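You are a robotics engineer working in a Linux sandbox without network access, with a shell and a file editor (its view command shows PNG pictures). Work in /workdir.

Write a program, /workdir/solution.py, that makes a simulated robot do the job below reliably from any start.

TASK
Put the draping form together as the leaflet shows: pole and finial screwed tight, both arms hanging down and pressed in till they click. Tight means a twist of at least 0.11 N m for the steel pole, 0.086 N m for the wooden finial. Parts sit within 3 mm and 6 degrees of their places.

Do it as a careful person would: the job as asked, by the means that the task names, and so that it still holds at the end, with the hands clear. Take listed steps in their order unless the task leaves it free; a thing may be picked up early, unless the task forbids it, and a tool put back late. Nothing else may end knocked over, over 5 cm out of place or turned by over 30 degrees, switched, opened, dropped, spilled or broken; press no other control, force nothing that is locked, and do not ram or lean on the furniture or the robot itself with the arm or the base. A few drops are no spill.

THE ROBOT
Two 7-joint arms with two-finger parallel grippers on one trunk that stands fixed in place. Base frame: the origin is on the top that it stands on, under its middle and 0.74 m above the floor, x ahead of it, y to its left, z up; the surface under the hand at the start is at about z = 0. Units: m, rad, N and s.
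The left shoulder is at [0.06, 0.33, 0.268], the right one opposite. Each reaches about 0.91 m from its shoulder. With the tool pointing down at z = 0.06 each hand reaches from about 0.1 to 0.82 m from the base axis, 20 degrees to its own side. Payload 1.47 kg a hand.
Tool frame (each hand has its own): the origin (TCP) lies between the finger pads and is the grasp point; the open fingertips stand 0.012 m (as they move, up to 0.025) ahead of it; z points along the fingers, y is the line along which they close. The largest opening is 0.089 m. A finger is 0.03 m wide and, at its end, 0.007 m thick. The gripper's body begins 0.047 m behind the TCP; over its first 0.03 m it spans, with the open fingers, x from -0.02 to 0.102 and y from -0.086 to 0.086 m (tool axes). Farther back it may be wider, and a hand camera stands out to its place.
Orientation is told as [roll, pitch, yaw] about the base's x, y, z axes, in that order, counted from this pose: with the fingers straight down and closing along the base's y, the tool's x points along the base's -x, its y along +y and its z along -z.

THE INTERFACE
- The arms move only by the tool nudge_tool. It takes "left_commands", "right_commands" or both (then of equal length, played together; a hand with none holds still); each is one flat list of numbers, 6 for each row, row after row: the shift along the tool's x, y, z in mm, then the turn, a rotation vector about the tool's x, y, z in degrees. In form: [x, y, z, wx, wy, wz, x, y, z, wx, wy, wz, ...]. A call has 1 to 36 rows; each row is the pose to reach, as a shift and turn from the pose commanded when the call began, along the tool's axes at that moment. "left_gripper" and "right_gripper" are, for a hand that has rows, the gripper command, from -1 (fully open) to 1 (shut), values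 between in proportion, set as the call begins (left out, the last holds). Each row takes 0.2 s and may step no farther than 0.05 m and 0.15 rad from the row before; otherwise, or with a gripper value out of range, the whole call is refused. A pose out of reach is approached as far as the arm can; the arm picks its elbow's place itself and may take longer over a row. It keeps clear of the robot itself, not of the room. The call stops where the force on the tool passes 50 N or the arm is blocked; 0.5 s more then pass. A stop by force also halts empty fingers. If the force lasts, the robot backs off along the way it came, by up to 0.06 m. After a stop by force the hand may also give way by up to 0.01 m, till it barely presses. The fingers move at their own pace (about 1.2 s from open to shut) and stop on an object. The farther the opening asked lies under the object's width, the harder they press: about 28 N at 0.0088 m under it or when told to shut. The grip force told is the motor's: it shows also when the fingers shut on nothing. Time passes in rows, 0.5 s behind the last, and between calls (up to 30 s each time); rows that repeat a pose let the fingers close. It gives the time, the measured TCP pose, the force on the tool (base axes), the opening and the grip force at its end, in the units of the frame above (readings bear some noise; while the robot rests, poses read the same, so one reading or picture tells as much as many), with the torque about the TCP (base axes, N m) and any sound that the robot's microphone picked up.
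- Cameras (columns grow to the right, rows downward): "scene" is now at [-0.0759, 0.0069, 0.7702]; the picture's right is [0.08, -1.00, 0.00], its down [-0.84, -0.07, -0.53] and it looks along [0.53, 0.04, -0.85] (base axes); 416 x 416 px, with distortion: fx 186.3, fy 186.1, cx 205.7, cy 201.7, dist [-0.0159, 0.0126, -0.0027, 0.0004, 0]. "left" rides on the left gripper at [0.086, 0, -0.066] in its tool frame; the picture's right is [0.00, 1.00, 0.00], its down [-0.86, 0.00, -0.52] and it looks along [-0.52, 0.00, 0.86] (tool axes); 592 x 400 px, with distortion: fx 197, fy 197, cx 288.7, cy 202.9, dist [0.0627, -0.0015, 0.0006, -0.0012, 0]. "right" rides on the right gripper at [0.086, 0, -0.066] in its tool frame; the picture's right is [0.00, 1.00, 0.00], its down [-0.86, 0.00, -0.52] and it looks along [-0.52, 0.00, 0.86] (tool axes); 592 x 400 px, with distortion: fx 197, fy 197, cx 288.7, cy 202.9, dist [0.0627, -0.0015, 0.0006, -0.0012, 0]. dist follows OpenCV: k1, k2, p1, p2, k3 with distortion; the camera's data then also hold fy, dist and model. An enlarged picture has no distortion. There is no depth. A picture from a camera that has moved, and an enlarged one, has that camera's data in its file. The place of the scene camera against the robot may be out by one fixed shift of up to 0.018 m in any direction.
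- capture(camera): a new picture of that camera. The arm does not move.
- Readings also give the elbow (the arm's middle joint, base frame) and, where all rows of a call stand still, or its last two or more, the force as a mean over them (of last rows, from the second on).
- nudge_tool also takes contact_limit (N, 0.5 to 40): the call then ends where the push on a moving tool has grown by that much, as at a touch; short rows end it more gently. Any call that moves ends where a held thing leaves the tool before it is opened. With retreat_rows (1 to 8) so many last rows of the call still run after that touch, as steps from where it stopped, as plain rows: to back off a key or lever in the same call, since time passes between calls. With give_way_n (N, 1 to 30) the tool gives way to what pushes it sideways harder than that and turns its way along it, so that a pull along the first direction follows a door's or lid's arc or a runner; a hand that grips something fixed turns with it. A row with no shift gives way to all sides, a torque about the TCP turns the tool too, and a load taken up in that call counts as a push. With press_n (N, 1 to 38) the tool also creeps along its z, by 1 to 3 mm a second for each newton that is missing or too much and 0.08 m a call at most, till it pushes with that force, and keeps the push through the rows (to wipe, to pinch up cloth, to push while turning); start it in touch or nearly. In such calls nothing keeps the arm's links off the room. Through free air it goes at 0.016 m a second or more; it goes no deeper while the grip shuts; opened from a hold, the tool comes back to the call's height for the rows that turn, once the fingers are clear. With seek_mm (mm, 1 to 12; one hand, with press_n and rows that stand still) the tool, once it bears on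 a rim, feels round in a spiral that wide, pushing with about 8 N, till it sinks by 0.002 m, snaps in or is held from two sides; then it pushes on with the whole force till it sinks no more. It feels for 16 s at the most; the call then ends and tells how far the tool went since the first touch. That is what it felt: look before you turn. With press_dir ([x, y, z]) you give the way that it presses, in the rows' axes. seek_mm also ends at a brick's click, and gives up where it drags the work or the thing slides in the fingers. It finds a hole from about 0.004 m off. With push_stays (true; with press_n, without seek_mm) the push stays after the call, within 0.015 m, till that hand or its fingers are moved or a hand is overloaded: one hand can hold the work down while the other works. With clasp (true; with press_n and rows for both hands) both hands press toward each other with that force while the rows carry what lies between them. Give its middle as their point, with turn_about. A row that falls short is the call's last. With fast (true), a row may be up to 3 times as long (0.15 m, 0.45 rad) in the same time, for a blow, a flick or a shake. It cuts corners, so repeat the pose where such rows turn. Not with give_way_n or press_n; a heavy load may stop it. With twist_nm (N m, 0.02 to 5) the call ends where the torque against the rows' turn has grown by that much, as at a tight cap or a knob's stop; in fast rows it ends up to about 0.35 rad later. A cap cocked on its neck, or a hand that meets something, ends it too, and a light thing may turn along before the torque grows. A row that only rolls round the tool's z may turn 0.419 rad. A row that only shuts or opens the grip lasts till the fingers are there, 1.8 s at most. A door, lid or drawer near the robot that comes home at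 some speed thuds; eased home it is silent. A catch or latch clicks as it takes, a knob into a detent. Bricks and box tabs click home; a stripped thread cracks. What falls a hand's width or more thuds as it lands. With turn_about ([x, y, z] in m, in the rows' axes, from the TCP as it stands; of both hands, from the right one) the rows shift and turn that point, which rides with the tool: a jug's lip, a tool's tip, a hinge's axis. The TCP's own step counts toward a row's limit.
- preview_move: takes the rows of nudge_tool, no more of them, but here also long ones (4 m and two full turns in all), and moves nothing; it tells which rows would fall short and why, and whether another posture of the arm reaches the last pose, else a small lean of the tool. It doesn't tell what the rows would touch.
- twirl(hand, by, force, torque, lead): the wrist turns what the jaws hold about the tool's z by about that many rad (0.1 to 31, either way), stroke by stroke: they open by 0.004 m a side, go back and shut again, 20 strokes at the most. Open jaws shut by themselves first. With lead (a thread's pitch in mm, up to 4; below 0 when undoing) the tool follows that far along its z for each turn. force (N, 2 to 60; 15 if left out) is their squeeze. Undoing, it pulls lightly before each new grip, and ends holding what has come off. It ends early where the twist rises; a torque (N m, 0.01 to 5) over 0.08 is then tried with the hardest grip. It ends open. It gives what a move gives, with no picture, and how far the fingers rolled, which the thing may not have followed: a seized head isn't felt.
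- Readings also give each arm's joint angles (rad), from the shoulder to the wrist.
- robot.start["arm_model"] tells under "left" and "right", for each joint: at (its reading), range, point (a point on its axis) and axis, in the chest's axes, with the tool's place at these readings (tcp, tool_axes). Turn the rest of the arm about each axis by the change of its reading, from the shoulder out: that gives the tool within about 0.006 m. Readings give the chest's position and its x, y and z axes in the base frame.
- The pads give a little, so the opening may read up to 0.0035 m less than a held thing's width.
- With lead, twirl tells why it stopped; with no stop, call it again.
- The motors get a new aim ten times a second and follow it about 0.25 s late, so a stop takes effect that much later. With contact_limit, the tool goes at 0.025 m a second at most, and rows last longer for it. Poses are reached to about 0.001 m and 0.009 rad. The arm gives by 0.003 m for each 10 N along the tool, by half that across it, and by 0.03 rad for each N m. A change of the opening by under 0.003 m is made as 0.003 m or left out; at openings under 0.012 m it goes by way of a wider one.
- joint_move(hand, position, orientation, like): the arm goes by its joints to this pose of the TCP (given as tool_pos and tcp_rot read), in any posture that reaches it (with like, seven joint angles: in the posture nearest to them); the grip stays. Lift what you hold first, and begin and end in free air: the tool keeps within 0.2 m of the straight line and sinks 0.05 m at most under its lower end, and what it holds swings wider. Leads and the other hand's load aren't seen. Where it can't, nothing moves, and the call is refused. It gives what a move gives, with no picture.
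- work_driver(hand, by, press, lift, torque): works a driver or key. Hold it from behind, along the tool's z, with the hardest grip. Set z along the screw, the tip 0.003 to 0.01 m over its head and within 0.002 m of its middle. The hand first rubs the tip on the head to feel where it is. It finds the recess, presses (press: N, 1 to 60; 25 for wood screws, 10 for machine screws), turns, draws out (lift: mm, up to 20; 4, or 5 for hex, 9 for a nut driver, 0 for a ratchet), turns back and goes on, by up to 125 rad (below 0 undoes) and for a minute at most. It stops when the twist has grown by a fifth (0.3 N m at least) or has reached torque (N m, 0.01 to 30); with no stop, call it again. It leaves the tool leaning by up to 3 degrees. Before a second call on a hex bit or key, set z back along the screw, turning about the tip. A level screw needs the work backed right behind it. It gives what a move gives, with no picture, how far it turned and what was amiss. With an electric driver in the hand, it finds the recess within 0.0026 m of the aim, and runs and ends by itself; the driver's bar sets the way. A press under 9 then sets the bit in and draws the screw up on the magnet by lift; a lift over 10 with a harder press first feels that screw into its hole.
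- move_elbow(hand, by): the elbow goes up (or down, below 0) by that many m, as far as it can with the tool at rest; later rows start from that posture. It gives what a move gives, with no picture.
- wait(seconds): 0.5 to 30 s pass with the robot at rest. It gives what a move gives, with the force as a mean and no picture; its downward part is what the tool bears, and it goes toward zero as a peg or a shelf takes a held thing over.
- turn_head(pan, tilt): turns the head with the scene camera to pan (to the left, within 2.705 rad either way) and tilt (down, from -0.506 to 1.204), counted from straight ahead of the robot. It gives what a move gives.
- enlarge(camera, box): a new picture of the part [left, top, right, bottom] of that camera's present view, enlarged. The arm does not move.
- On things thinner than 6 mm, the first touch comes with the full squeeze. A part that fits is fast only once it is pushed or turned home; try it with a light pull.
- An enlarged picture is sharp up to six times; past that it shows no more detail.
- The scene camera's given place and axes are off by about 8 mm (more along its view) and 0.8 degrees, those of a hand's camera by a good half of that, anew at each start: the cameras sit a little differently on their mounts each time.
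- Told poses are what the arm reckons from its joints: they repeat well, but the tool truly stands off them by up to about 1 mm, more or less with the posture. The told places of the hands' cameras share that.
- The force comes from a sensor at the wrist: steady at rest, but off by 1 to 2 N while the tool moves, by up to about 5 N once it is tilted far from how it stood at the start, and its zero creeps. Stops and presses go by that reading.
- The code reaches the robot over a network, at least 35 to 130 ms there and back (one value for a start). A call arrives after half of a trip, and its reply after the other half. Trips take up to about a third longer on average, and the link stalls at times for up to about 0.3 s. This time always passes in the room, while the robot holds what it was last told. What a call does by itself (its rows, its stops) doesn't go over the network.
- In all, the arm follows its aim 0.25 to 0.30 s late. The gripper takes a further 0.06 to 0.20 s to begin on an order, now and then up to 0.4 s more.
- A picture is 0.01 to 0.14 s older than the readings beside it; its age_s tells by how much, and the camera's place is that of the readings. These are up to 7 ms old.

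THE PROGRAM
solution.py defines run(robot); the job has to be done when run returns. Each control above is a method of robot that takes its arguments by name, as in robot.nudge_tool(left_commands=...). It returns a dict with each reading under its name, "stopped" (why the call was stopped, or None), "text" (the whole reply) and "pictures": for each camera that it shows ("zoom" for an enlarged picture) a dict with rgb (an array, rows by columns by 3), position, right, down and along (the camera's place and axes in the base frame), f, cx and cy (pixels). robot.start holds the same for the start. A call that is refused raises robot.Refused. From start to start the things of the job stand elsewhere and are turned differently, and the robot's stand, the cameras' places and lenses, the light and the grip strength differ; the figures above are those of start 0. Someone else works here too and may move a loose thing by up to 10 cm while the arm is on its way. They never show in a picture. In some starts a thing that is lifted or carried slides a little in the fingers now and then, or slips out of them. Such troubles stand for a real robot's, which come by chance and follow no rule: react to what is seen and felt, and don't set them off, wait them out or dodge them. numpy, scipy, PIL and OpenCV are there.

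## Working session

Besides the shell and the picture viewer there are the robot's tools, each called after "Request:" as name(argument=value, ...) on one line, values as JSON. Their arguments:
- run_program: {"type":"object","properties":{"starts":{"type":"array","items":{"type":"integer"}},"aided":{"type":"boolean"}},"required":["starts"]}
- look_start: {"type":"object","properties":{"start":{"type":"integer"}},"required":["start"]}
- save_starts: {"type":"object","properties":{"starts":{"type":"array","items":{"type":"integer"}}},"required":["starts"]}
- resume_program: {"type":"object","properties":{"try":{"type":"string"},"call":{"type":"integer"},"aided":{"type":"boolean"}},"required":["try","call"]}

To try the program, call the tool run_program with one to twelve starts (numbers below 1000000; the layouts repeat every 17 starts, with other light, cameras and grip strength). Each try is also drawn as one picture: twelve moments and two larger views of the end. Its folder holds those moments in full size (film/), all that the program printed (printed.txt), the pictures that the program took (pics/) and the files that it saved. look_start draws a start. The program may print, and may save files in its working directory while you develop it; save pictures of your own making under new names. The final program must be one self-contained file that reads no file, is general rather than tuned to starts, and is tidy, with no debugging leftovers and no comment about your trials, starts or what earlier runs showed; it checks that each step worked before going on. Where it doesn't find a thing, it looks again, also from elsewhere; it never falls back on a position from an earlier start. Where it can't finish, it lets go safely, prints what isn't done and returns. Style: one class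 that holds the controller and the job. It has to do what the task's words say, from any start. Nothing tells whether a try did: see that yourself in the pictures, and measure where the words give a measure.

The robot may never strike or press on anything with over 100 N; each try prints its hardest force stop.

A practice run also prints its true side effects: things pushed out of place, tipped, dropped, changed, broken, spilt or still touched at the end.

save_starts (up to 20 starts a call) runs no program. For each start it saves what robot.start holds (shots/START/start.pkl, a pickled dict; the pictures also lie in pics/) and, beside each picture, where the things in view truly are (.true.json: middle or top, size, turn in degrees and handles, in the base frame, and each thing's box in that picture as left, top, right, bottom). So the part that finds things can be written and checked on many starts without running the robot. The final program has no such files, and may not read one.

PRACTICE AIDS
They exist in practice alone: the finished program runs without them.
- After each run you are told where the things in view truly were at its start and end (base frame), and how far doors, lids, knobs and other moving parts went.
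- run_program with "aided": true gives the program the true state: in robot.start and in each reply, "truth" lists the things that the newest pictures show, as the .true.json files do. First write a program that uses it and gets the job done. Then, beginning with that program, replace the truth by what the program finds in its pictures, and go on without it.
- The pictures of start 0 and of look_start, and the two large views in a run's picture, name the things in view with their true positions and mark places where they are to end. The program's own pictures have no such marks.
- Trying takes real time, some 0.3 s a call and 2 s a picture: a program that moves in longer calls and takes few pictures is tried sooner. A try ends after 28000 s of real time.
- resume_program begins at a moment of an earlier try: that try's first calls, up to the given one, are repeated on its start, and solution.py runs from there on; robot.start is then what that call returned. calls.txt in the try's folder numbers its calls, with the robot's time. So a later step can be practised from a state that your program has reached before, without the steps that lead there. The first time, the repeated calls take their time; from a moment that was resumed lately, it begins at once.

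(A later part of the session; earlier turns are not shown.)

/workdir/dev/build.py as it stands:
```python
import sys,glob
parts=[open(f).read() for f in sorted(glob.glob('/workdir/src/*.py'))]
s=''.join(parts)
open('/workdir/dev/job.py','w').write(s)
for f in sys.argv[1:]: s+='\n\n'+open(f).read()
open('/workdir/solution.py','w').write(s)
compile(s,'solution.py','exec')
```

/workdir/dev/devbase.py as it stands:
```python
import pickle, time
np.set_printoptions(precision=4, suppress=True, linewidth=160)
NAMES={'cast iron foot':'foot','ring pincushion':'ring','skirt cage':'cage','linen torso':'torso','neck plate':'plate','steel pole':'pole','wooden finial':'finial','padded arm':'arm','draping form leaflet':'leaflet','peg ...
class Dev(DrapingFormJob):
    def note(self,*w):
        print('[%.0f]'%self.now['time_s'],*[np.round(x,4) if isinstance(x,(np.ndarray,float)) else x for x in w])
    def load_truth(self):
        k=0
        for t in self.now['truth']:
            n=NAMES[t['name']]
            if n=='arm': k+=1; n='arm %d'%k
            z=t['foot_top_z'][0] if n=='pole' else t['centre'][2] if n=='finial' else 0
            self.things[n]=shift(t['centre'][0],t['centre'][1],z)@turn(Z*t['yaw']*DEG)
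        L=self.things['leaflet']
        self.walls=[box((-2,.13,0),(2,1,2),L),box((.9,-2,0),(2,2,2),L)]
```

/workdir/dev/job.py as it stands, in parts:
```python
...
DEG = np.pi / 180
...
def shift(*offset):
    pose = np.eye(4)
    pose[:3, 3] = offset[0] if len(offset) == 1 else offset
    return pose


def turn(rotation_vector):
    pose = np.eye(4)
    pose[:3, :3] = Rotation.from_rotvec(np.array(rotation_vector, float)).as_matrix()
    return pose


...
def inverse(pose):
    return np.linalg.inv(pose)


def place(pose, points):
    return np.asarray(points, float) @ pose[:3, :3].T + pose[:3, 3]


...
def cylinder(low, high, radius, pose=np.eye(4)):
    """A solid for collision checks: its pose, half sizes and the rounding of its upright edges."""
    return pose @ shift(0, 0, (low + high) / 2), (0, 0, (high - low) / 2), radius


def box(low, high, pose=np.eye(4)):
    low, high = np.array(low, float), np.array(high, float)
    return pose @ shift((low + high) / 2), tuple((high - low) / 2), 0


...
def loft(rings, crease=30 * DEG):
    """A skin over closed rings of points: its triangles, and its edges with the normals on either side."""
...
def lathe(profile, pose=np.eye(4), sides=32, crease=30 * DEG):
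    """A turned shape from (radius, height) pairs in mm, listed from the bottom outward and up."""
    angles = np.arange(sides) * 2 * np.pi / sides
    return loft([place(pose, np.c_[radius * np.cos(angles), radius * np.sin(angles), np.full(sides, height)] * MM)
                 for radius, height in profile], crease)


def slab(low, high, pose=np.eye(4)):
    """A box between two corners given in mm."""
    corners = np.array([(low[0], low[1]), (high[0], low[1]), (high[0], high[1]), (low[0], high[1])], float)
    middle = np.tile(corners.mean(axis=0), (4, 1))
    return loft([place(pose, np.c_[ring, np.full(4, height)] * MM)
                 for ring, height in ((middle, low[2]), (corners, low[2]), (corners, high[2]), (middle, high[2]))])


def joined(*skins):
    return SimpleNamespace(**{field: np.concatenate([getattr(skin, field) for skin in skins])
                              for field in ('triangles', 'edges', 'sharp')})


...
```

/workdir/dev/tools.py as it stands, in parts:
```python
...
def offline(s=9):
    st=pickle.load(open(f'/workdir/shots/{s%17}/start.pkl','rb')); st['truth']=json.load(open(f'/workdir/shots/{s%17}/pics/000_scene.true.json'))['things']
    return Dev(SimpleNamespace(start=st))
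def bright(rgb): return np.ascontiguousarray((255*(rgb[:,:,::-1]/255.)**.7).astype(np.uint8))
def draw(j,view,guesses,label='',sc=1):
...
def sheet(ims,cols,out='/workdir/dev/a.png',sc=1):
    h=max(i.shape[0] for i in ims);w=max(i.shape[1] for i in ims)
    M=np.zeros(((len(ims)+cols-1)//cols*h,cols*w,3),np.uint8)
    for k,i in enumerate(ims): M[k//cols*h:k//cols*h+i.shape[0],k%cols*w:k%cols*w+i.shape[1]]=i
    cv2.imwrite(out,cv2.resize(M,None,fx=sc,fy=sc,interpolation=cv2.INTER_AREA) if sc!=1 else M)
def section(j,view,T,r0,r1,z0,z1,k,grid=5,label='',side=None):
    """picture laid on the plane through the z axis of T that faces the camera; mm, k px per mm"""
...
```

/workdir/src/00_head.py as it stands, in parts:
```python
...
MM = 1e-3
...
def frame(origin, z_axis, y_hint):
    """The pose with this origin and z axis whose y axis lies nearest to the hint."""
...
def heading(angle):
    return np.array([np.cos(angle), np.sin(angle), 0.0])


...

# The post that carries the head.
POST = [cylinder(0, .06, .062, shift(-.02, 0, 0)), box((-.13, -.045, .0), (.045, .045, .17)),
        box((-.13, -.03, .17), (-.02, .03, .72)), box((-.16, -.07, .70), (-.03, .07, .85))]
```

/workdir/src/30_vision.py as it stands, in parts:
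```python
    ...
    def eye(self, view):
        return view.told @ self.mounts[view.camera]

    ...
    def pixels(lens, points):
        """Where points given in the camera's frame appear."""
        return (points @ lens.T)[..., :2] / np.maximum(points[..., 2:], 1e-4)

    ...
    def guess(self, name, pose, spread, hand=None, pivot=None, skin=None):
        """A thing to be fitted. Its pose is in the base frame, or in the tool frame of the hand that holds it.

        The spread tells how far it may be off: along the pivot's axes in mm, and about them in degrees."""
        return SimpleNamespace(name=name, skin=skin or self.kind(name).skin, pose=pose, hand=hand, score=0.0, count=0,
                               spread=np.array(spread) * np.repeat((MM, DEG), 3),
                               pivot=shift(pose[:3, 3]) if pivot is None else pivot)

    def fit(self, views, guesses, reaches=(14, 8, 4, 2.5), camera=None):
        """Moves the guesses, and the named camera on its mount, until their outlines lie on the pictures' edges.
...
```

View /workdir/start0/pics/000_scene.png

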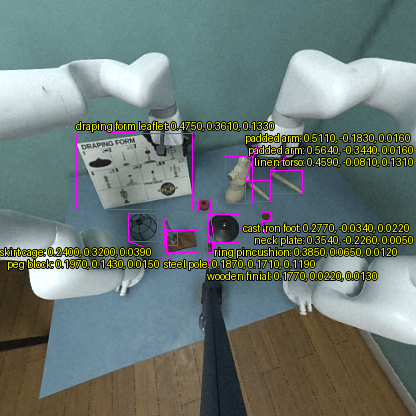

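```bash
cd /workdir; cat > dev/lay2.py <<'E'
import json
N={'cast iron foot':'foot','ring pincushion':'ring','skirt cage':'cage','linen torso':'torso','neck plate':'plate','steel pole':'pole','wooden finial':'fin','padded arm':'arm','draping form leaflet':'leaf','peg block':'blk'}
for s in range(17):
    T={}
    for c in ['scene','left','right']:
        for t in json.load(open(f'shots/{s}/pics/000_{c}.true.json'))['things']: T[(N[t['name']],tuple(t['centre']))]=t
    print(s,' '.join('%s(%d,%d%s)'%(k[0],k[1][0]*100,k[1][1]*100,',%d'%t['yaw'] if k[0] in('torso','arm','leaf') else ',t%d'%t['tilt'] if k[0]=='fin' else '') for k,t in sorted(T.items())))
E
python3 dev/lay2.py; cat shots/0/pics/000_scene.true.json | head -c 900
```

```text
0 arm(51,-18,138) arm(56,-34,143) blk(19,14) cage(24,32) fin(17,2,t80) foot(27,-3) leaf(47,36,-72) plate(35,-22) pole(18,17) ring(38,6) torso(45,-8,-43)
1 arm(8,-16,78) arm(21,-29,100) blk(23,33) cage(40,40) fin(14,7,t133) foot(28,12) leaf(62,20,-114) plate(12,-3) pole(24,36) ring(40,19) torso(26,-7,-119)
2 arm(40,-30,110) arm(52,-38,124) blk(21,9) cage(24,30) fin(28,7,t80) foot(39,-2) leaf(45,35,-60) plate(25,-6) pole(21,12) ring(30,17) torso(60,-11,0)
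3 arm(39,-20,101) arm(55,-25,95) blk(16,10) cage(21,26) fin(38,12,t80) foot(25,-5) leaf(45,37,-69) plate(20,-23) pole(14,12) ring(28,16) torso(49,-4,-72)
4 arm(14,-19,90) arm(23,-13,30) blk(25,37) cage(43,49) fin(20,41,t80) foot(30,15) leaf(67,25,-114) plate(17,9) pole(26,40) ring(40,33) torso(39,-5,104)
5 arm(35,-33,122) arm(52,-36,92) blk(14,6) cage(23,31) fin(36,4,t133) foot(25,-8) leaf(51,30,-69) plate(35,-17) pole(14,9) ring(25,11) torso(52,-10,-58)
6 arm(11,-23,81) arm(18,-15,94) blk(22,27) cage(40,38) foot(17,8) leaf(62,20,-114) plate(14,-4) pole(24,29) ring(37,15) torso(36,-10,-105)
7 arm(19,-16,88) arm(19,-9,87) blk(33,30) cage(50,41) fin(19,10,t133) foot(35,10) leaf(65,35,-100) plate(19,18) pole(35,32) ring(27,46) torso(45,-9,17)
8 arm(8,-16,61) arm(28,-17,53) blk(35,37) cage(49,44) fin(14,3,t133) foot(21,16) leaf(66,27,-109) plate(42,16) pole(36,40) ring(23,40) torso(39,3,-101)
9 arm(38,-25,124) arm(45,-34,128) blk(15,15) cage(24,26) fin(28,6,t133) foot(31,-8) leaf(51,30,-69) plate(44,0) pole(13,17) ring(36,11) torso(54,-10,-72)
10 arm(44,-25,88) arm(46,-39,69) blk(11,9) cage(18,25) fin(21,4,t80) foot(18,-13) leaf(51,30,-69) plate(25,-28) pole(10,11) ring(39,0) torso(51,-11,-66)
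11 arm(40,-22,135) arm(45,-35,75) blk(21,16) cage(27,29) fin(18,1,t133) foot(34,-1) leaf(47,35,-65) plate(22,-10) pole(19,18) ring(37,14) torso(54,-9,55)
12 arm(20,-20,87) arm(25,-16,73) blk(26,34) cage(44,41) fin(30,22,t133) foot(16,11) leaf(69,28,-117) plate(23,-2) pole(27,36) ring(39,21) torso(43,-4,126)
13 arm(7,-18,28) arm(18,-20,56) blk(25,28) cage(41,40) fin(29,22,t133) foot(20,6) leaf(67,15,-114) plate(42,6) pole(27,30) ring(43,-1) torso(41,-20,125)
14 arm(35,-34,113) arm(46,-45,80) blk(17,-2) cage(24,16) fin(17,7,t133) foot(35,-8) leaf(50,24,-69) plate(21,-17) pole(17,0) ring(33,6) torso(56,-18,-49)
15 arm(39,-22,129) arm(45,-40,77) blk(15,0) cage(22,19) fin(49,1,t133) foot(36,-8) leaf(43,37,-60) plate(42,8) pole(12,2) ring(29,8) torso(59,-10,-141)
16 arm(14,-12,95) arm(33,-16,83) blk(29,37) cage(48,42) fin(19,25,t78) foot(17,8) leaf(69,31,-112) plate(18,25) pole(30,40) ring(40,25) torso(43,-5,28)
{"time_s": 0.0, "things": [{"name": "cast iron foot", "centre": [0.277, -0.034, 0.022], "size": [0.139, 0.139, 0.043], "yaw": -37.0, "tilt": 0, "foot_top_z": [0.0, 0.043], "box": [208, 214, 239, 242]}, {"name": "ring pincushion", "centre": [0.385, 0.065, 0.012], "size": [0.054, 0.051, 0.024], "yaw": -106.0, "tilt": 0, "foot_top_z": [0.0, 0.024], "box": [198, 199, 210, 211]}, {"name": "skirt cage", "centre": [0.24, 0.32, 0.039], "size": [0.117, 0.117, 0.079], "yaw": -46.0, "tilt": 0, "foot_top_z": [-0.001, 0.078], "box": [128, 213, 157, 241]}, {"name": "linen torso", "centre": [0.459, -0.081, 0.131], "size": [0.128, 0.081, 0.262], "yaw": -43.0, "tilt": 0, "foot_top_z": [0.0, 0.262], "box": [225, 156, 252, 203]}, {"name": "neck plate", "centre": [0.354, -0.226, 0.005], "size": [0.037, 0.035, 0.009], "yaw": 175.0, "tilt": 0, "foot_top_z": [0.0, 0.009], "box": [261, 212, 270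, 220]}, {"name":
```

```bash
cd /workdir; cat > dev/t4.py <<'E'
exec(open('/workdir/dev/tools.py').read())
log,things=pickle.load(open('runs/007_start9/log.pkl','rb'))
sheet([bright(log[i].rgb) for i in (81,82,83,21,25,61)],3)
E
python3 dev/t4.py
```

```text
(no output)
```

View /workdir/dev/a.png

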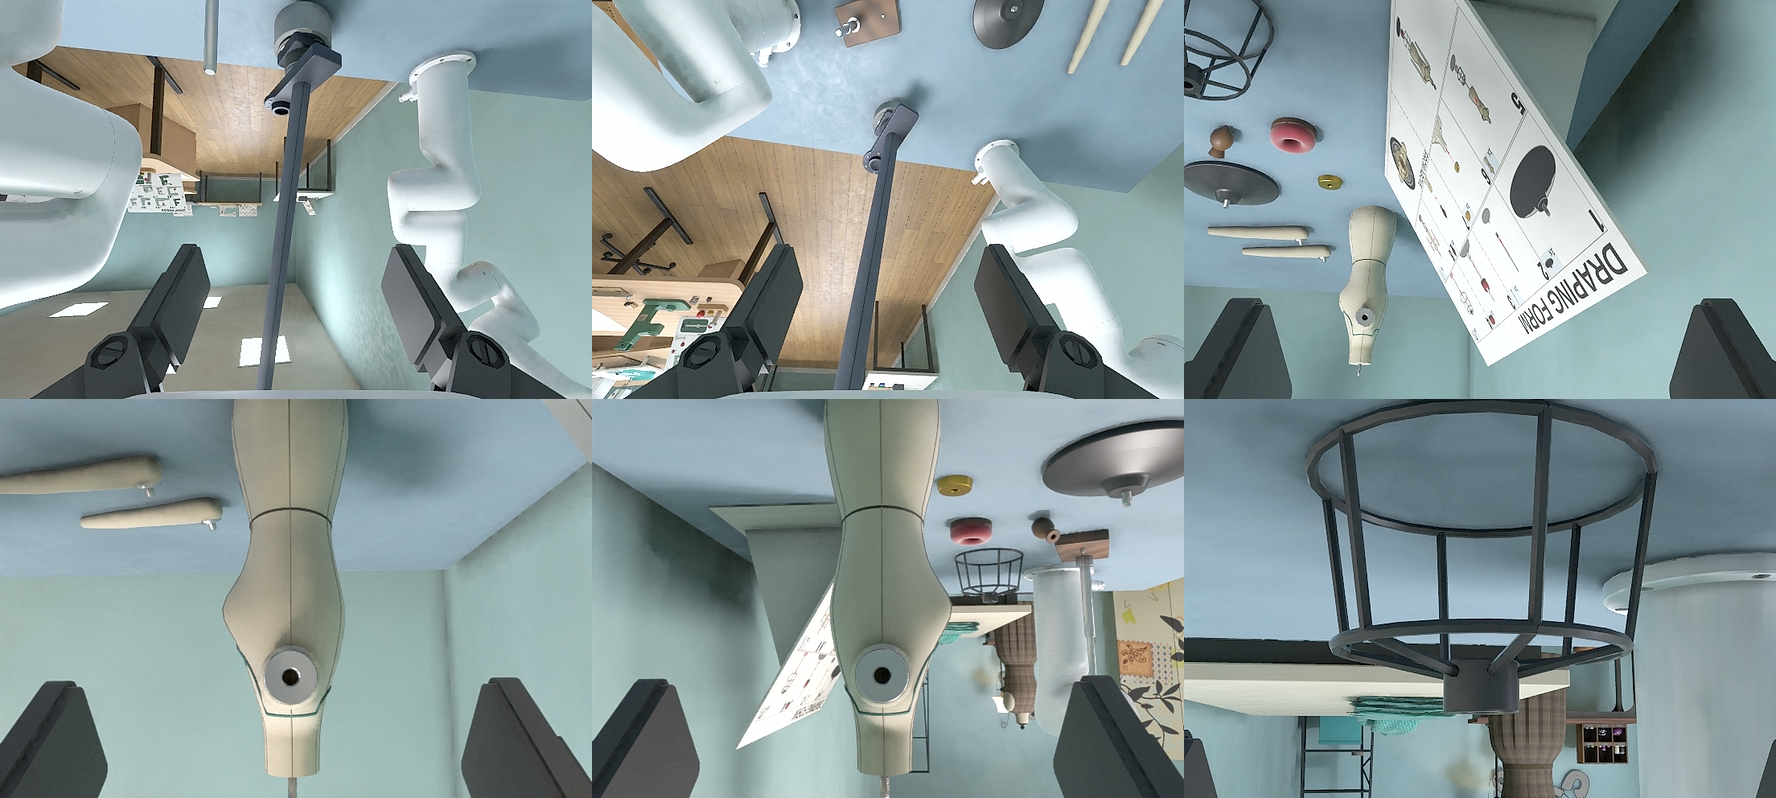

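```bash
cd /workdir; cat > dev/t4.py <<'E'
exec(open('/workdir/dev/tools.py').read())
log,things=pickle.load(open('runs/007_start9/log.pkl','rb'))
j=offline(9); j.mounts=pickle.load(open('dev/m9.pkl','rb'))
ims=[]
for i,side in ((81,None),(82,None)):
    v=log[i]; print(j.eye(v)[:3,3])
    ims.append(section(j,v,np.eye(4),-200,150,-10,500,1.6,20,side=X if i==82 else None))
ims.append(section(j,log[81],np.eye(4),-200,150,-10,500,1.6,20,side=X))
ims.append(section(j,log[81],np.eye(4),-200,150,-10,500,1.6,20,side=Y))
sheet(ims,4,sc=.85)
E
python3 dev/t4.py
```

```text
[0.3185 0.2012 0.3339]
[0.1959 0.1307 0.6085]
```

View /workdir/dev/a.png

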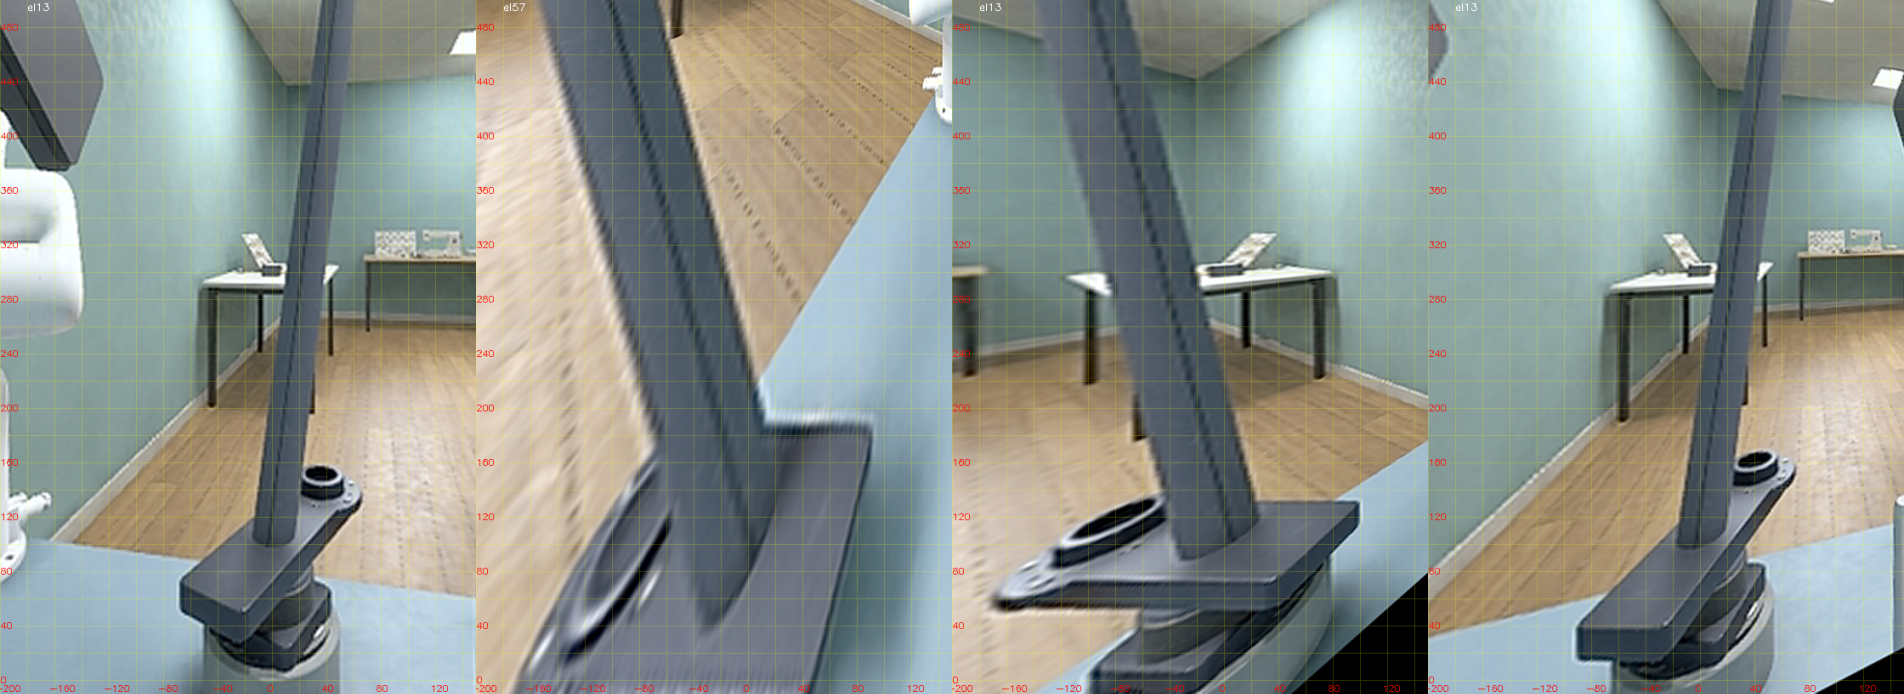

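```bash
cd /workdir; cat > dev/t4.py <<'E'
exec(open('/workdir/dev/tools.py').read())
log,things=pickle.load(open('runs/007_start9/log.pkl','rb'))
j=offline(9); j.mounts=pickle.load(open('dev/m9.pkl','rb'))
ims=[]
def wire(v,sol,im,sc):
    T,h,r=sol; h=np.array(h)+(r,r,0)
    C=np.array([(a,b,c) for a in(-1,1) for b in(-1,1) for c in (-1,1)])*h
    P=place(inverse(j.eye(v))@T,C)
    for a in range(8):
        for b in range(a):
            if bin(a^b).count('1')==1:
                seg=np.linspace(P[a],P[b],30); seg=seg[seg[:,2]>.03]
                if len(seg)>1: cv2.polylines(im,[np.rint(j.pixels(v.lens,seg)*sc).astype(np.int32)],False,(0,0,255),1)
S=[cylinder(0,.03,.05),box((-.15,-.035,.085),(.06,.035,.105)),box((-.014,-.014,0),(.014,.014,.65),shift(0,0,.1)@turn(-Y*11*DEG))]
for i in (81,82):
    v=log[i]; im=cv2.resize(bright(v.rgb),None,fx=3,fy=3,interpolation=cv2.INTER_CUBIC)
    for s in S: wire(v,s,im,3)
    ims.append(im[:,500:1300])
sheet(ims,2,sc=.9)
E
python3 dev/t4.py
```

```text
(no output)
```

View /workdir/dev/a.png

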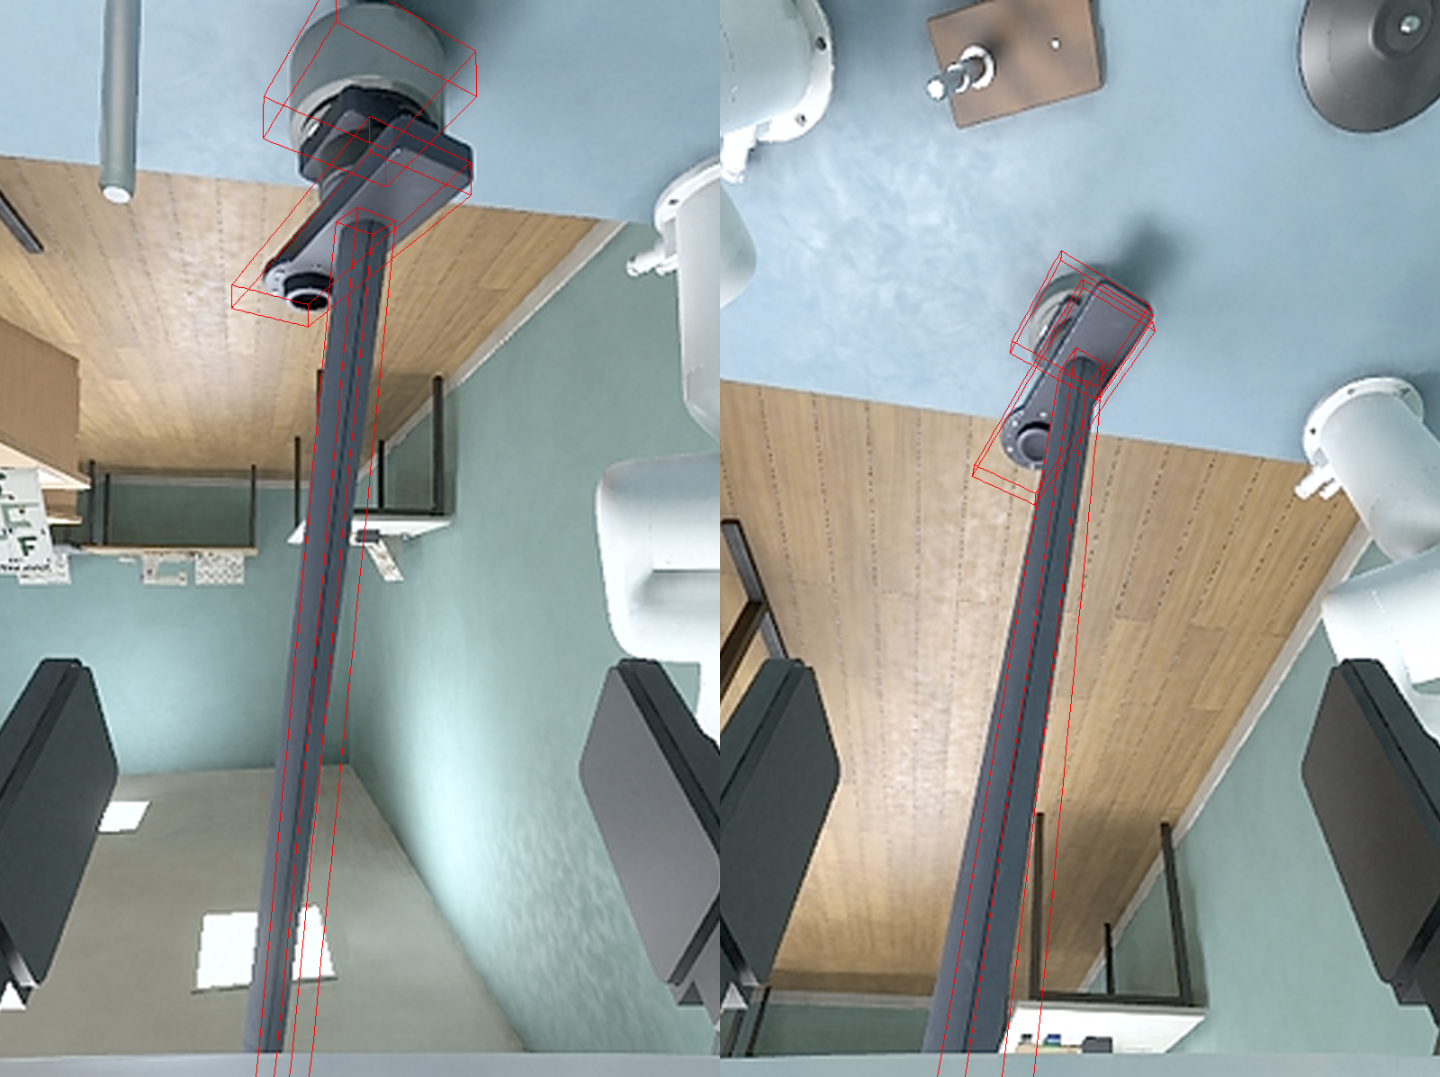

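```bash
cd /workdir; python3 - <<'E'
import re
s=open('src/00_head.py').read()
i=s.index('# The post that carries')
s=s[:i]+'''# The post that carries the head.
POST = [cylinder(0, .09, .055), box((-.16, -.036, .08), (.062, .036, .11)),
        box((-.018, -.018, 0), (.018, .018, .66), shift(0, 0, .1) @ turn(-Y * 13.5 * DEG)),
        box((-.22, -.08, .68), (-.04, .08, .86))]


'''
open('src/00_head.py','w').write(s)
E
cat > src/07_parts.py <<'E'
def rod(start, end, radius):
    start, end = np.array(start, float), np.array(end, float)
    length = np.linalg.norm(end - start)
    return lathe([(radius, 0), (radius, length)], frame(start * MM, end - start, (.3, 1, 0)), sides=6, crease=np.pi)


def hoop(radius, height, across, upward, sides=32):
    angles = np.arange(10) * np.pi / 4
    return lathe(np.c_[radius + across * np.cos(angles), height + upward * np.sin(angles)], sides=sides, crease=np.pi)


def torso_body():
    """The torso's skin: oval sections with the bust on the side of -y."""
    angles = np.arange(36) * np.pi / 18
    rings = []
    for z, width, depth in (
            (0, 0, 0), (0, 55.8, 39.4), (20, 57.7, 40.7), (40, 54.2, 37.9), (60, 48.1, 33.3), (85, 39.8, 27.1),
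            (100, 40.1, 27.8), (120, 44.5, 31), (131, 46.9, 32.6), (142, 48.8, 34.2), (153, 50.2, 34.9),
            (165, 51.7, 32.9), (185, 52.3, 26.4), (200, 50.8, 21.5), (209, 39, 18.6), (215, 24.6, 18.4),
            (221, 18, 17.9), (230, 17.3, 17.3), (245.3, 17, 17), (245.3, 0, 0)):
        x, y = width * np.cos(angles), depth * np.sin(angles)
        bust = 12.6 * np.exp(-((np.abs(x) - 20.2) / 14.75) ** 2 - ((z - 142.7) / 17.55) ** 2)
        rings.append(np.c_[x, y - bust * (y < 0), np.full(len(x), z)] * MM)
    return loft(rings, 50 * DEG)


def circle_of_balls(count, distance, height, radius):
    return [(*(distance * heading(2 * np.pi * index / count) + height * Z), radius) for index in range(count)]


def part(skins, solids, balls=(), round_=True):
    """A thing's looks, its solids for keeping clear of it, and balls round it for when it is carried."""
    skin = joined(*skins)
    corners = skin.triangles.reshape(-1, 3)
    return SimpleNamespace(skin=skin, solids=solids, balls=balls, round=round_,
                           points=np.unique(corners.round(4), axis=0))


LEAN = shift(0, -.0965, 0) @ turn(-X * 27 * DEG)
SOCKETS = [turn(Z * side) @ frame((.064, 0, .186), -X, Y) for side in (0, np.pi)]
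LIMB = shift(0, 0, -.0129) @ turn(Y * 86.8 * DEG)
PARTS = {
    'foot': part(
        [lathe([(0, 0), (69.5, 0), (69.5, 6.5), (46.3, 13.6), (20.6, 18.4), (18.3, 22.2), (15.1, 28.7), (0, 28.7)],
               sides=48, crease=50 * DEG), lathe([(4, 28.7), (4, 39), (3, 42.5), (0, 42.5)], sides=16, crease=50 * DEG)],
        [cylinder(0, .012, .07), cylinder(0, .018, .05), cylinder(0, .043, .02)]),
    'pole': part(
        [lathe([(0, 0), (12.4, 0), (12.4, 15), (7.5, 15), (7.5, 124.5), (5, 124.5), (5, 202.8), (3.5, 205.3), (0, 205.3)],
               sides=24, crease=50 * DEG)],
        [cylinder(0, .015, .0125), cylinder(0, .125, .0075), cylinder(0, .206, .005)],
        [(0, 0, .01, .014)] + [(0, 0, z, .009) for z in np.arange(.035, .2, .02)]),
    'ring': part(
        [lathe([(9, 7), (9, 0), (27.1, 0), (27.1, 7), (9, 7)]), hoop(18.1, 13.4, 9.4, 10.9)],
        [cylinder(0, .024, .0275)], circle_of_balls(8, .016, .012, .013)),
    'cage': part(
        [lathe([(5.6, 70), (5.6, 62.2), (12.1, 62.2), (12.1, 78), (6.8, 78), (5.6, 76.8), (5.6, 70)], sides=24, crease=40 * DEG),
         hoop(46.6, 57.5, 2, 2), hoop(56.8, 1.9, 2, 2)]
        + [rod(inner * heading(angle) + high * Z, outer * heading(angle) + low * Z, 1.9)
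           for angle in np.arange(6) * np.pi / 3 for inner, high, outer, low in ((11, 66.2, 46.6, 57.5), (46.6, 57.5, 56.8, 1.9))],
        [cylinder(0, .03, .059), cylinder(0, .062, .053), cylinder(0, .078, .0125)],
        circle_of_balls(10, .041, .014, .02) + circle_of_balls(8, .033, .046, .02), round_=False),
    'plate': part(
        [lathe([(3.5, 4), (3.5, 0), (18.6, 0), (16.5, 8.3), (15.8, 9), (4.1, 9), (3.5, 8.4), (3.5, 4)], crease=35 * DEG)],
        [cylinder(0, .009, .0187)], circle_of_balls(6, .012, .005, .008)),
    'finial': part(
        [lathe([(3.4, 8), (3.4, 1), (4.1, 0), (9, 0), (9.6, .6), (7, 10.1), (12, 16), (13.55, 23.1), (11.6, 31.1),
                (7, 35.5), (3.85, 38.6), (2, 41.3), (0, 41.8)], crease=42 * DEG)],
        [cylinder(0, .042, .007), cylinder(0, .01, .0096), cylinder(.014, .034, .0136)],
        [(0, 0, .006, .011), (0, 0, .025, .017)]),
    'torso': part(
        [torso_body(), lathe([(2.9, 245.3), (2.9, 260.5), (1.6, 262), (0, 262)], sides=12, crease=60 * DEG)]
        + [lathe([(0, 8), (4.25, 8), (4.25, 1), (5, 0), (13.6, 0), (14.2, 2), (16.5, 8), (16.5, 22)], socket) for socket in SOCKETS],
        [(shift(0, 0, .03), (.017, 0, .03), .041), (shift(0, 0, .09), (.014, 0, .03), .033),
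         (shift(0, -.005, .145), (.014, 0, .027), .041), (shift(0, 0, .191), (.042, 0, .02), .028),
         cylinder(.2, .246, .0185), cylinder(.24, .262, .003)],
        [(x, 0, z, radius) for side in (-1, 1) for x, z, radius in (
            (side * .02, .022, .042), (side * .012, .08, .036), (side * .015, .14, .045), (side * .04, .187, .03))]
        + [(0, 0, .232, .023)], round_=False),
    'arm': part(
        [lathe([(0, -169), (6.85, -169), (9.6, -130), (10.75, -105), (10.5, -85), (12.05, -45), (13.2, -15), (13.2, 2),
                (11.4, 9), (7.7, 13), (0, 15.8)], LIMB, sides=24, crease=50 * DEG),
         lathe([(10.8, -4.1), (10.8, 0), (4, 0), (4, 7.7), (2.8, 9.1), (0, 9.1)], sides=20, crease=50 * DEG)],
        [cylinder(-.085, .016, .0133, LIMB), cylinder(-.169, -.085, .011, LIMB), cylinder(-.004, .009, .006)],
        [(*place(LIMB, (0, 0, z)), .014) for z in np.linspace(-.16, .003, 9)] + [(0, 0, .003, .008)], round_=False),
    'block': part([slab((-60, -35, 0), (60, 35, 16))], [box((-.06, -.035, 0), (.06, .035, .016)),
                                                       box((-.04, -.01, 0), (.045, .01, .03))], round_=False),
    'leaflet': part([slab((-210, 0, 0), (210, 2, 297), LEAN)],
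                    [box((-.21, 0, 0), (.21, .02, .297), LEAN), box((-.21, .02, 0), (.21, .097, .22))], round_=False),
}
LYING_ARM = frame((-.005, -.0764, .0237), (-.499, -.019, .866), (.867, 0, .499))


E
python3 dev/build.py; cat > dev/t4.py <<'E'
exec(open('/workdir/dev/tools.py').read())
log,things=pickle.load(open('runs/007_start9/log.pkl','rb'))
j=offline(9); j.mounts=pickle.load(open('dev/m9.pkl','rb'))
print(j.arms['left'].limits.T, j.arms['right'].limits.T, LYING_ARM, SOCKETS[0],sep='\n')
ims=[]
for n,idx in (('cage',(63,65,67)),('ring',(14,15,16)),('pole',(69,73,77)),('arm 1',(32,36,34)),('torso',(21,23,29))):
    vs=[log[i] for i in idx]; T=things[n]@(LYING_ARM if n[:3]=='arm' else np.eye(4))
    g=j.guess(n,T,(2,2,.3,0,0,3)); t=time.time(); j.fit(vs,[g]); print(n,g.score,g.count,(g.pose-T)[:3,3]/MM,time.time()-t)
    ims+=[draw(j,v,[g]) for v in vs[:2]]
sheet(ims,4,sc=.75)
E
python3 dev/t4.py
```

```text
[[-3.0543 -2.0246 -3.0543 -0.0524 -3.0543 -1.6581 -3.0543]
 [ 3.0543  2.0595  3.0543  3.1591  3.0543  3.1067  3.0543]]
[[-3.0543 -2.0246 -3.0543 -0.0524 -3.0543 -1.6581 -3.0543]
 [ 3.0543  2.0595  3.0543  3.1591  3.0543  3.1067  3.0543]]
[[ 0.0095  0.8665 -0.4992 -0.005 ]
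 [-0.9998 -0.     -0.019  -0.0764]
 [-0.0165  0.4993  0.8663  0.0237]
 [ 0.      0.      0.      1.    ]]
[[ 0.     0.    -1.     0.064]
 [ 0.     1.     0.     0.   ]
 [ 1.     0.     0.     0.186]
 [ 0.     0.     0.     1.   ]]
cage 0.8029357353767063 2964 [ 0.601  -0.5206 -0.0339] 0.20039772987365723
ring 0.644116192208213 1013 [ 0.0987 -1.1068 -0.4881] 0.057799577713012695
pole 0.9135303386145991 530 [ 1.6879 -0.6654  0.0922] 0.0578007698059082
arm 1 0.8424189807680895 741 [-0.6185  0.7514 -0.0028] 0.06881403923034668
torso 0.8194280232223262 673 [ 0.4807 -0.1656 -0.1122] 0.08275151252746582
```

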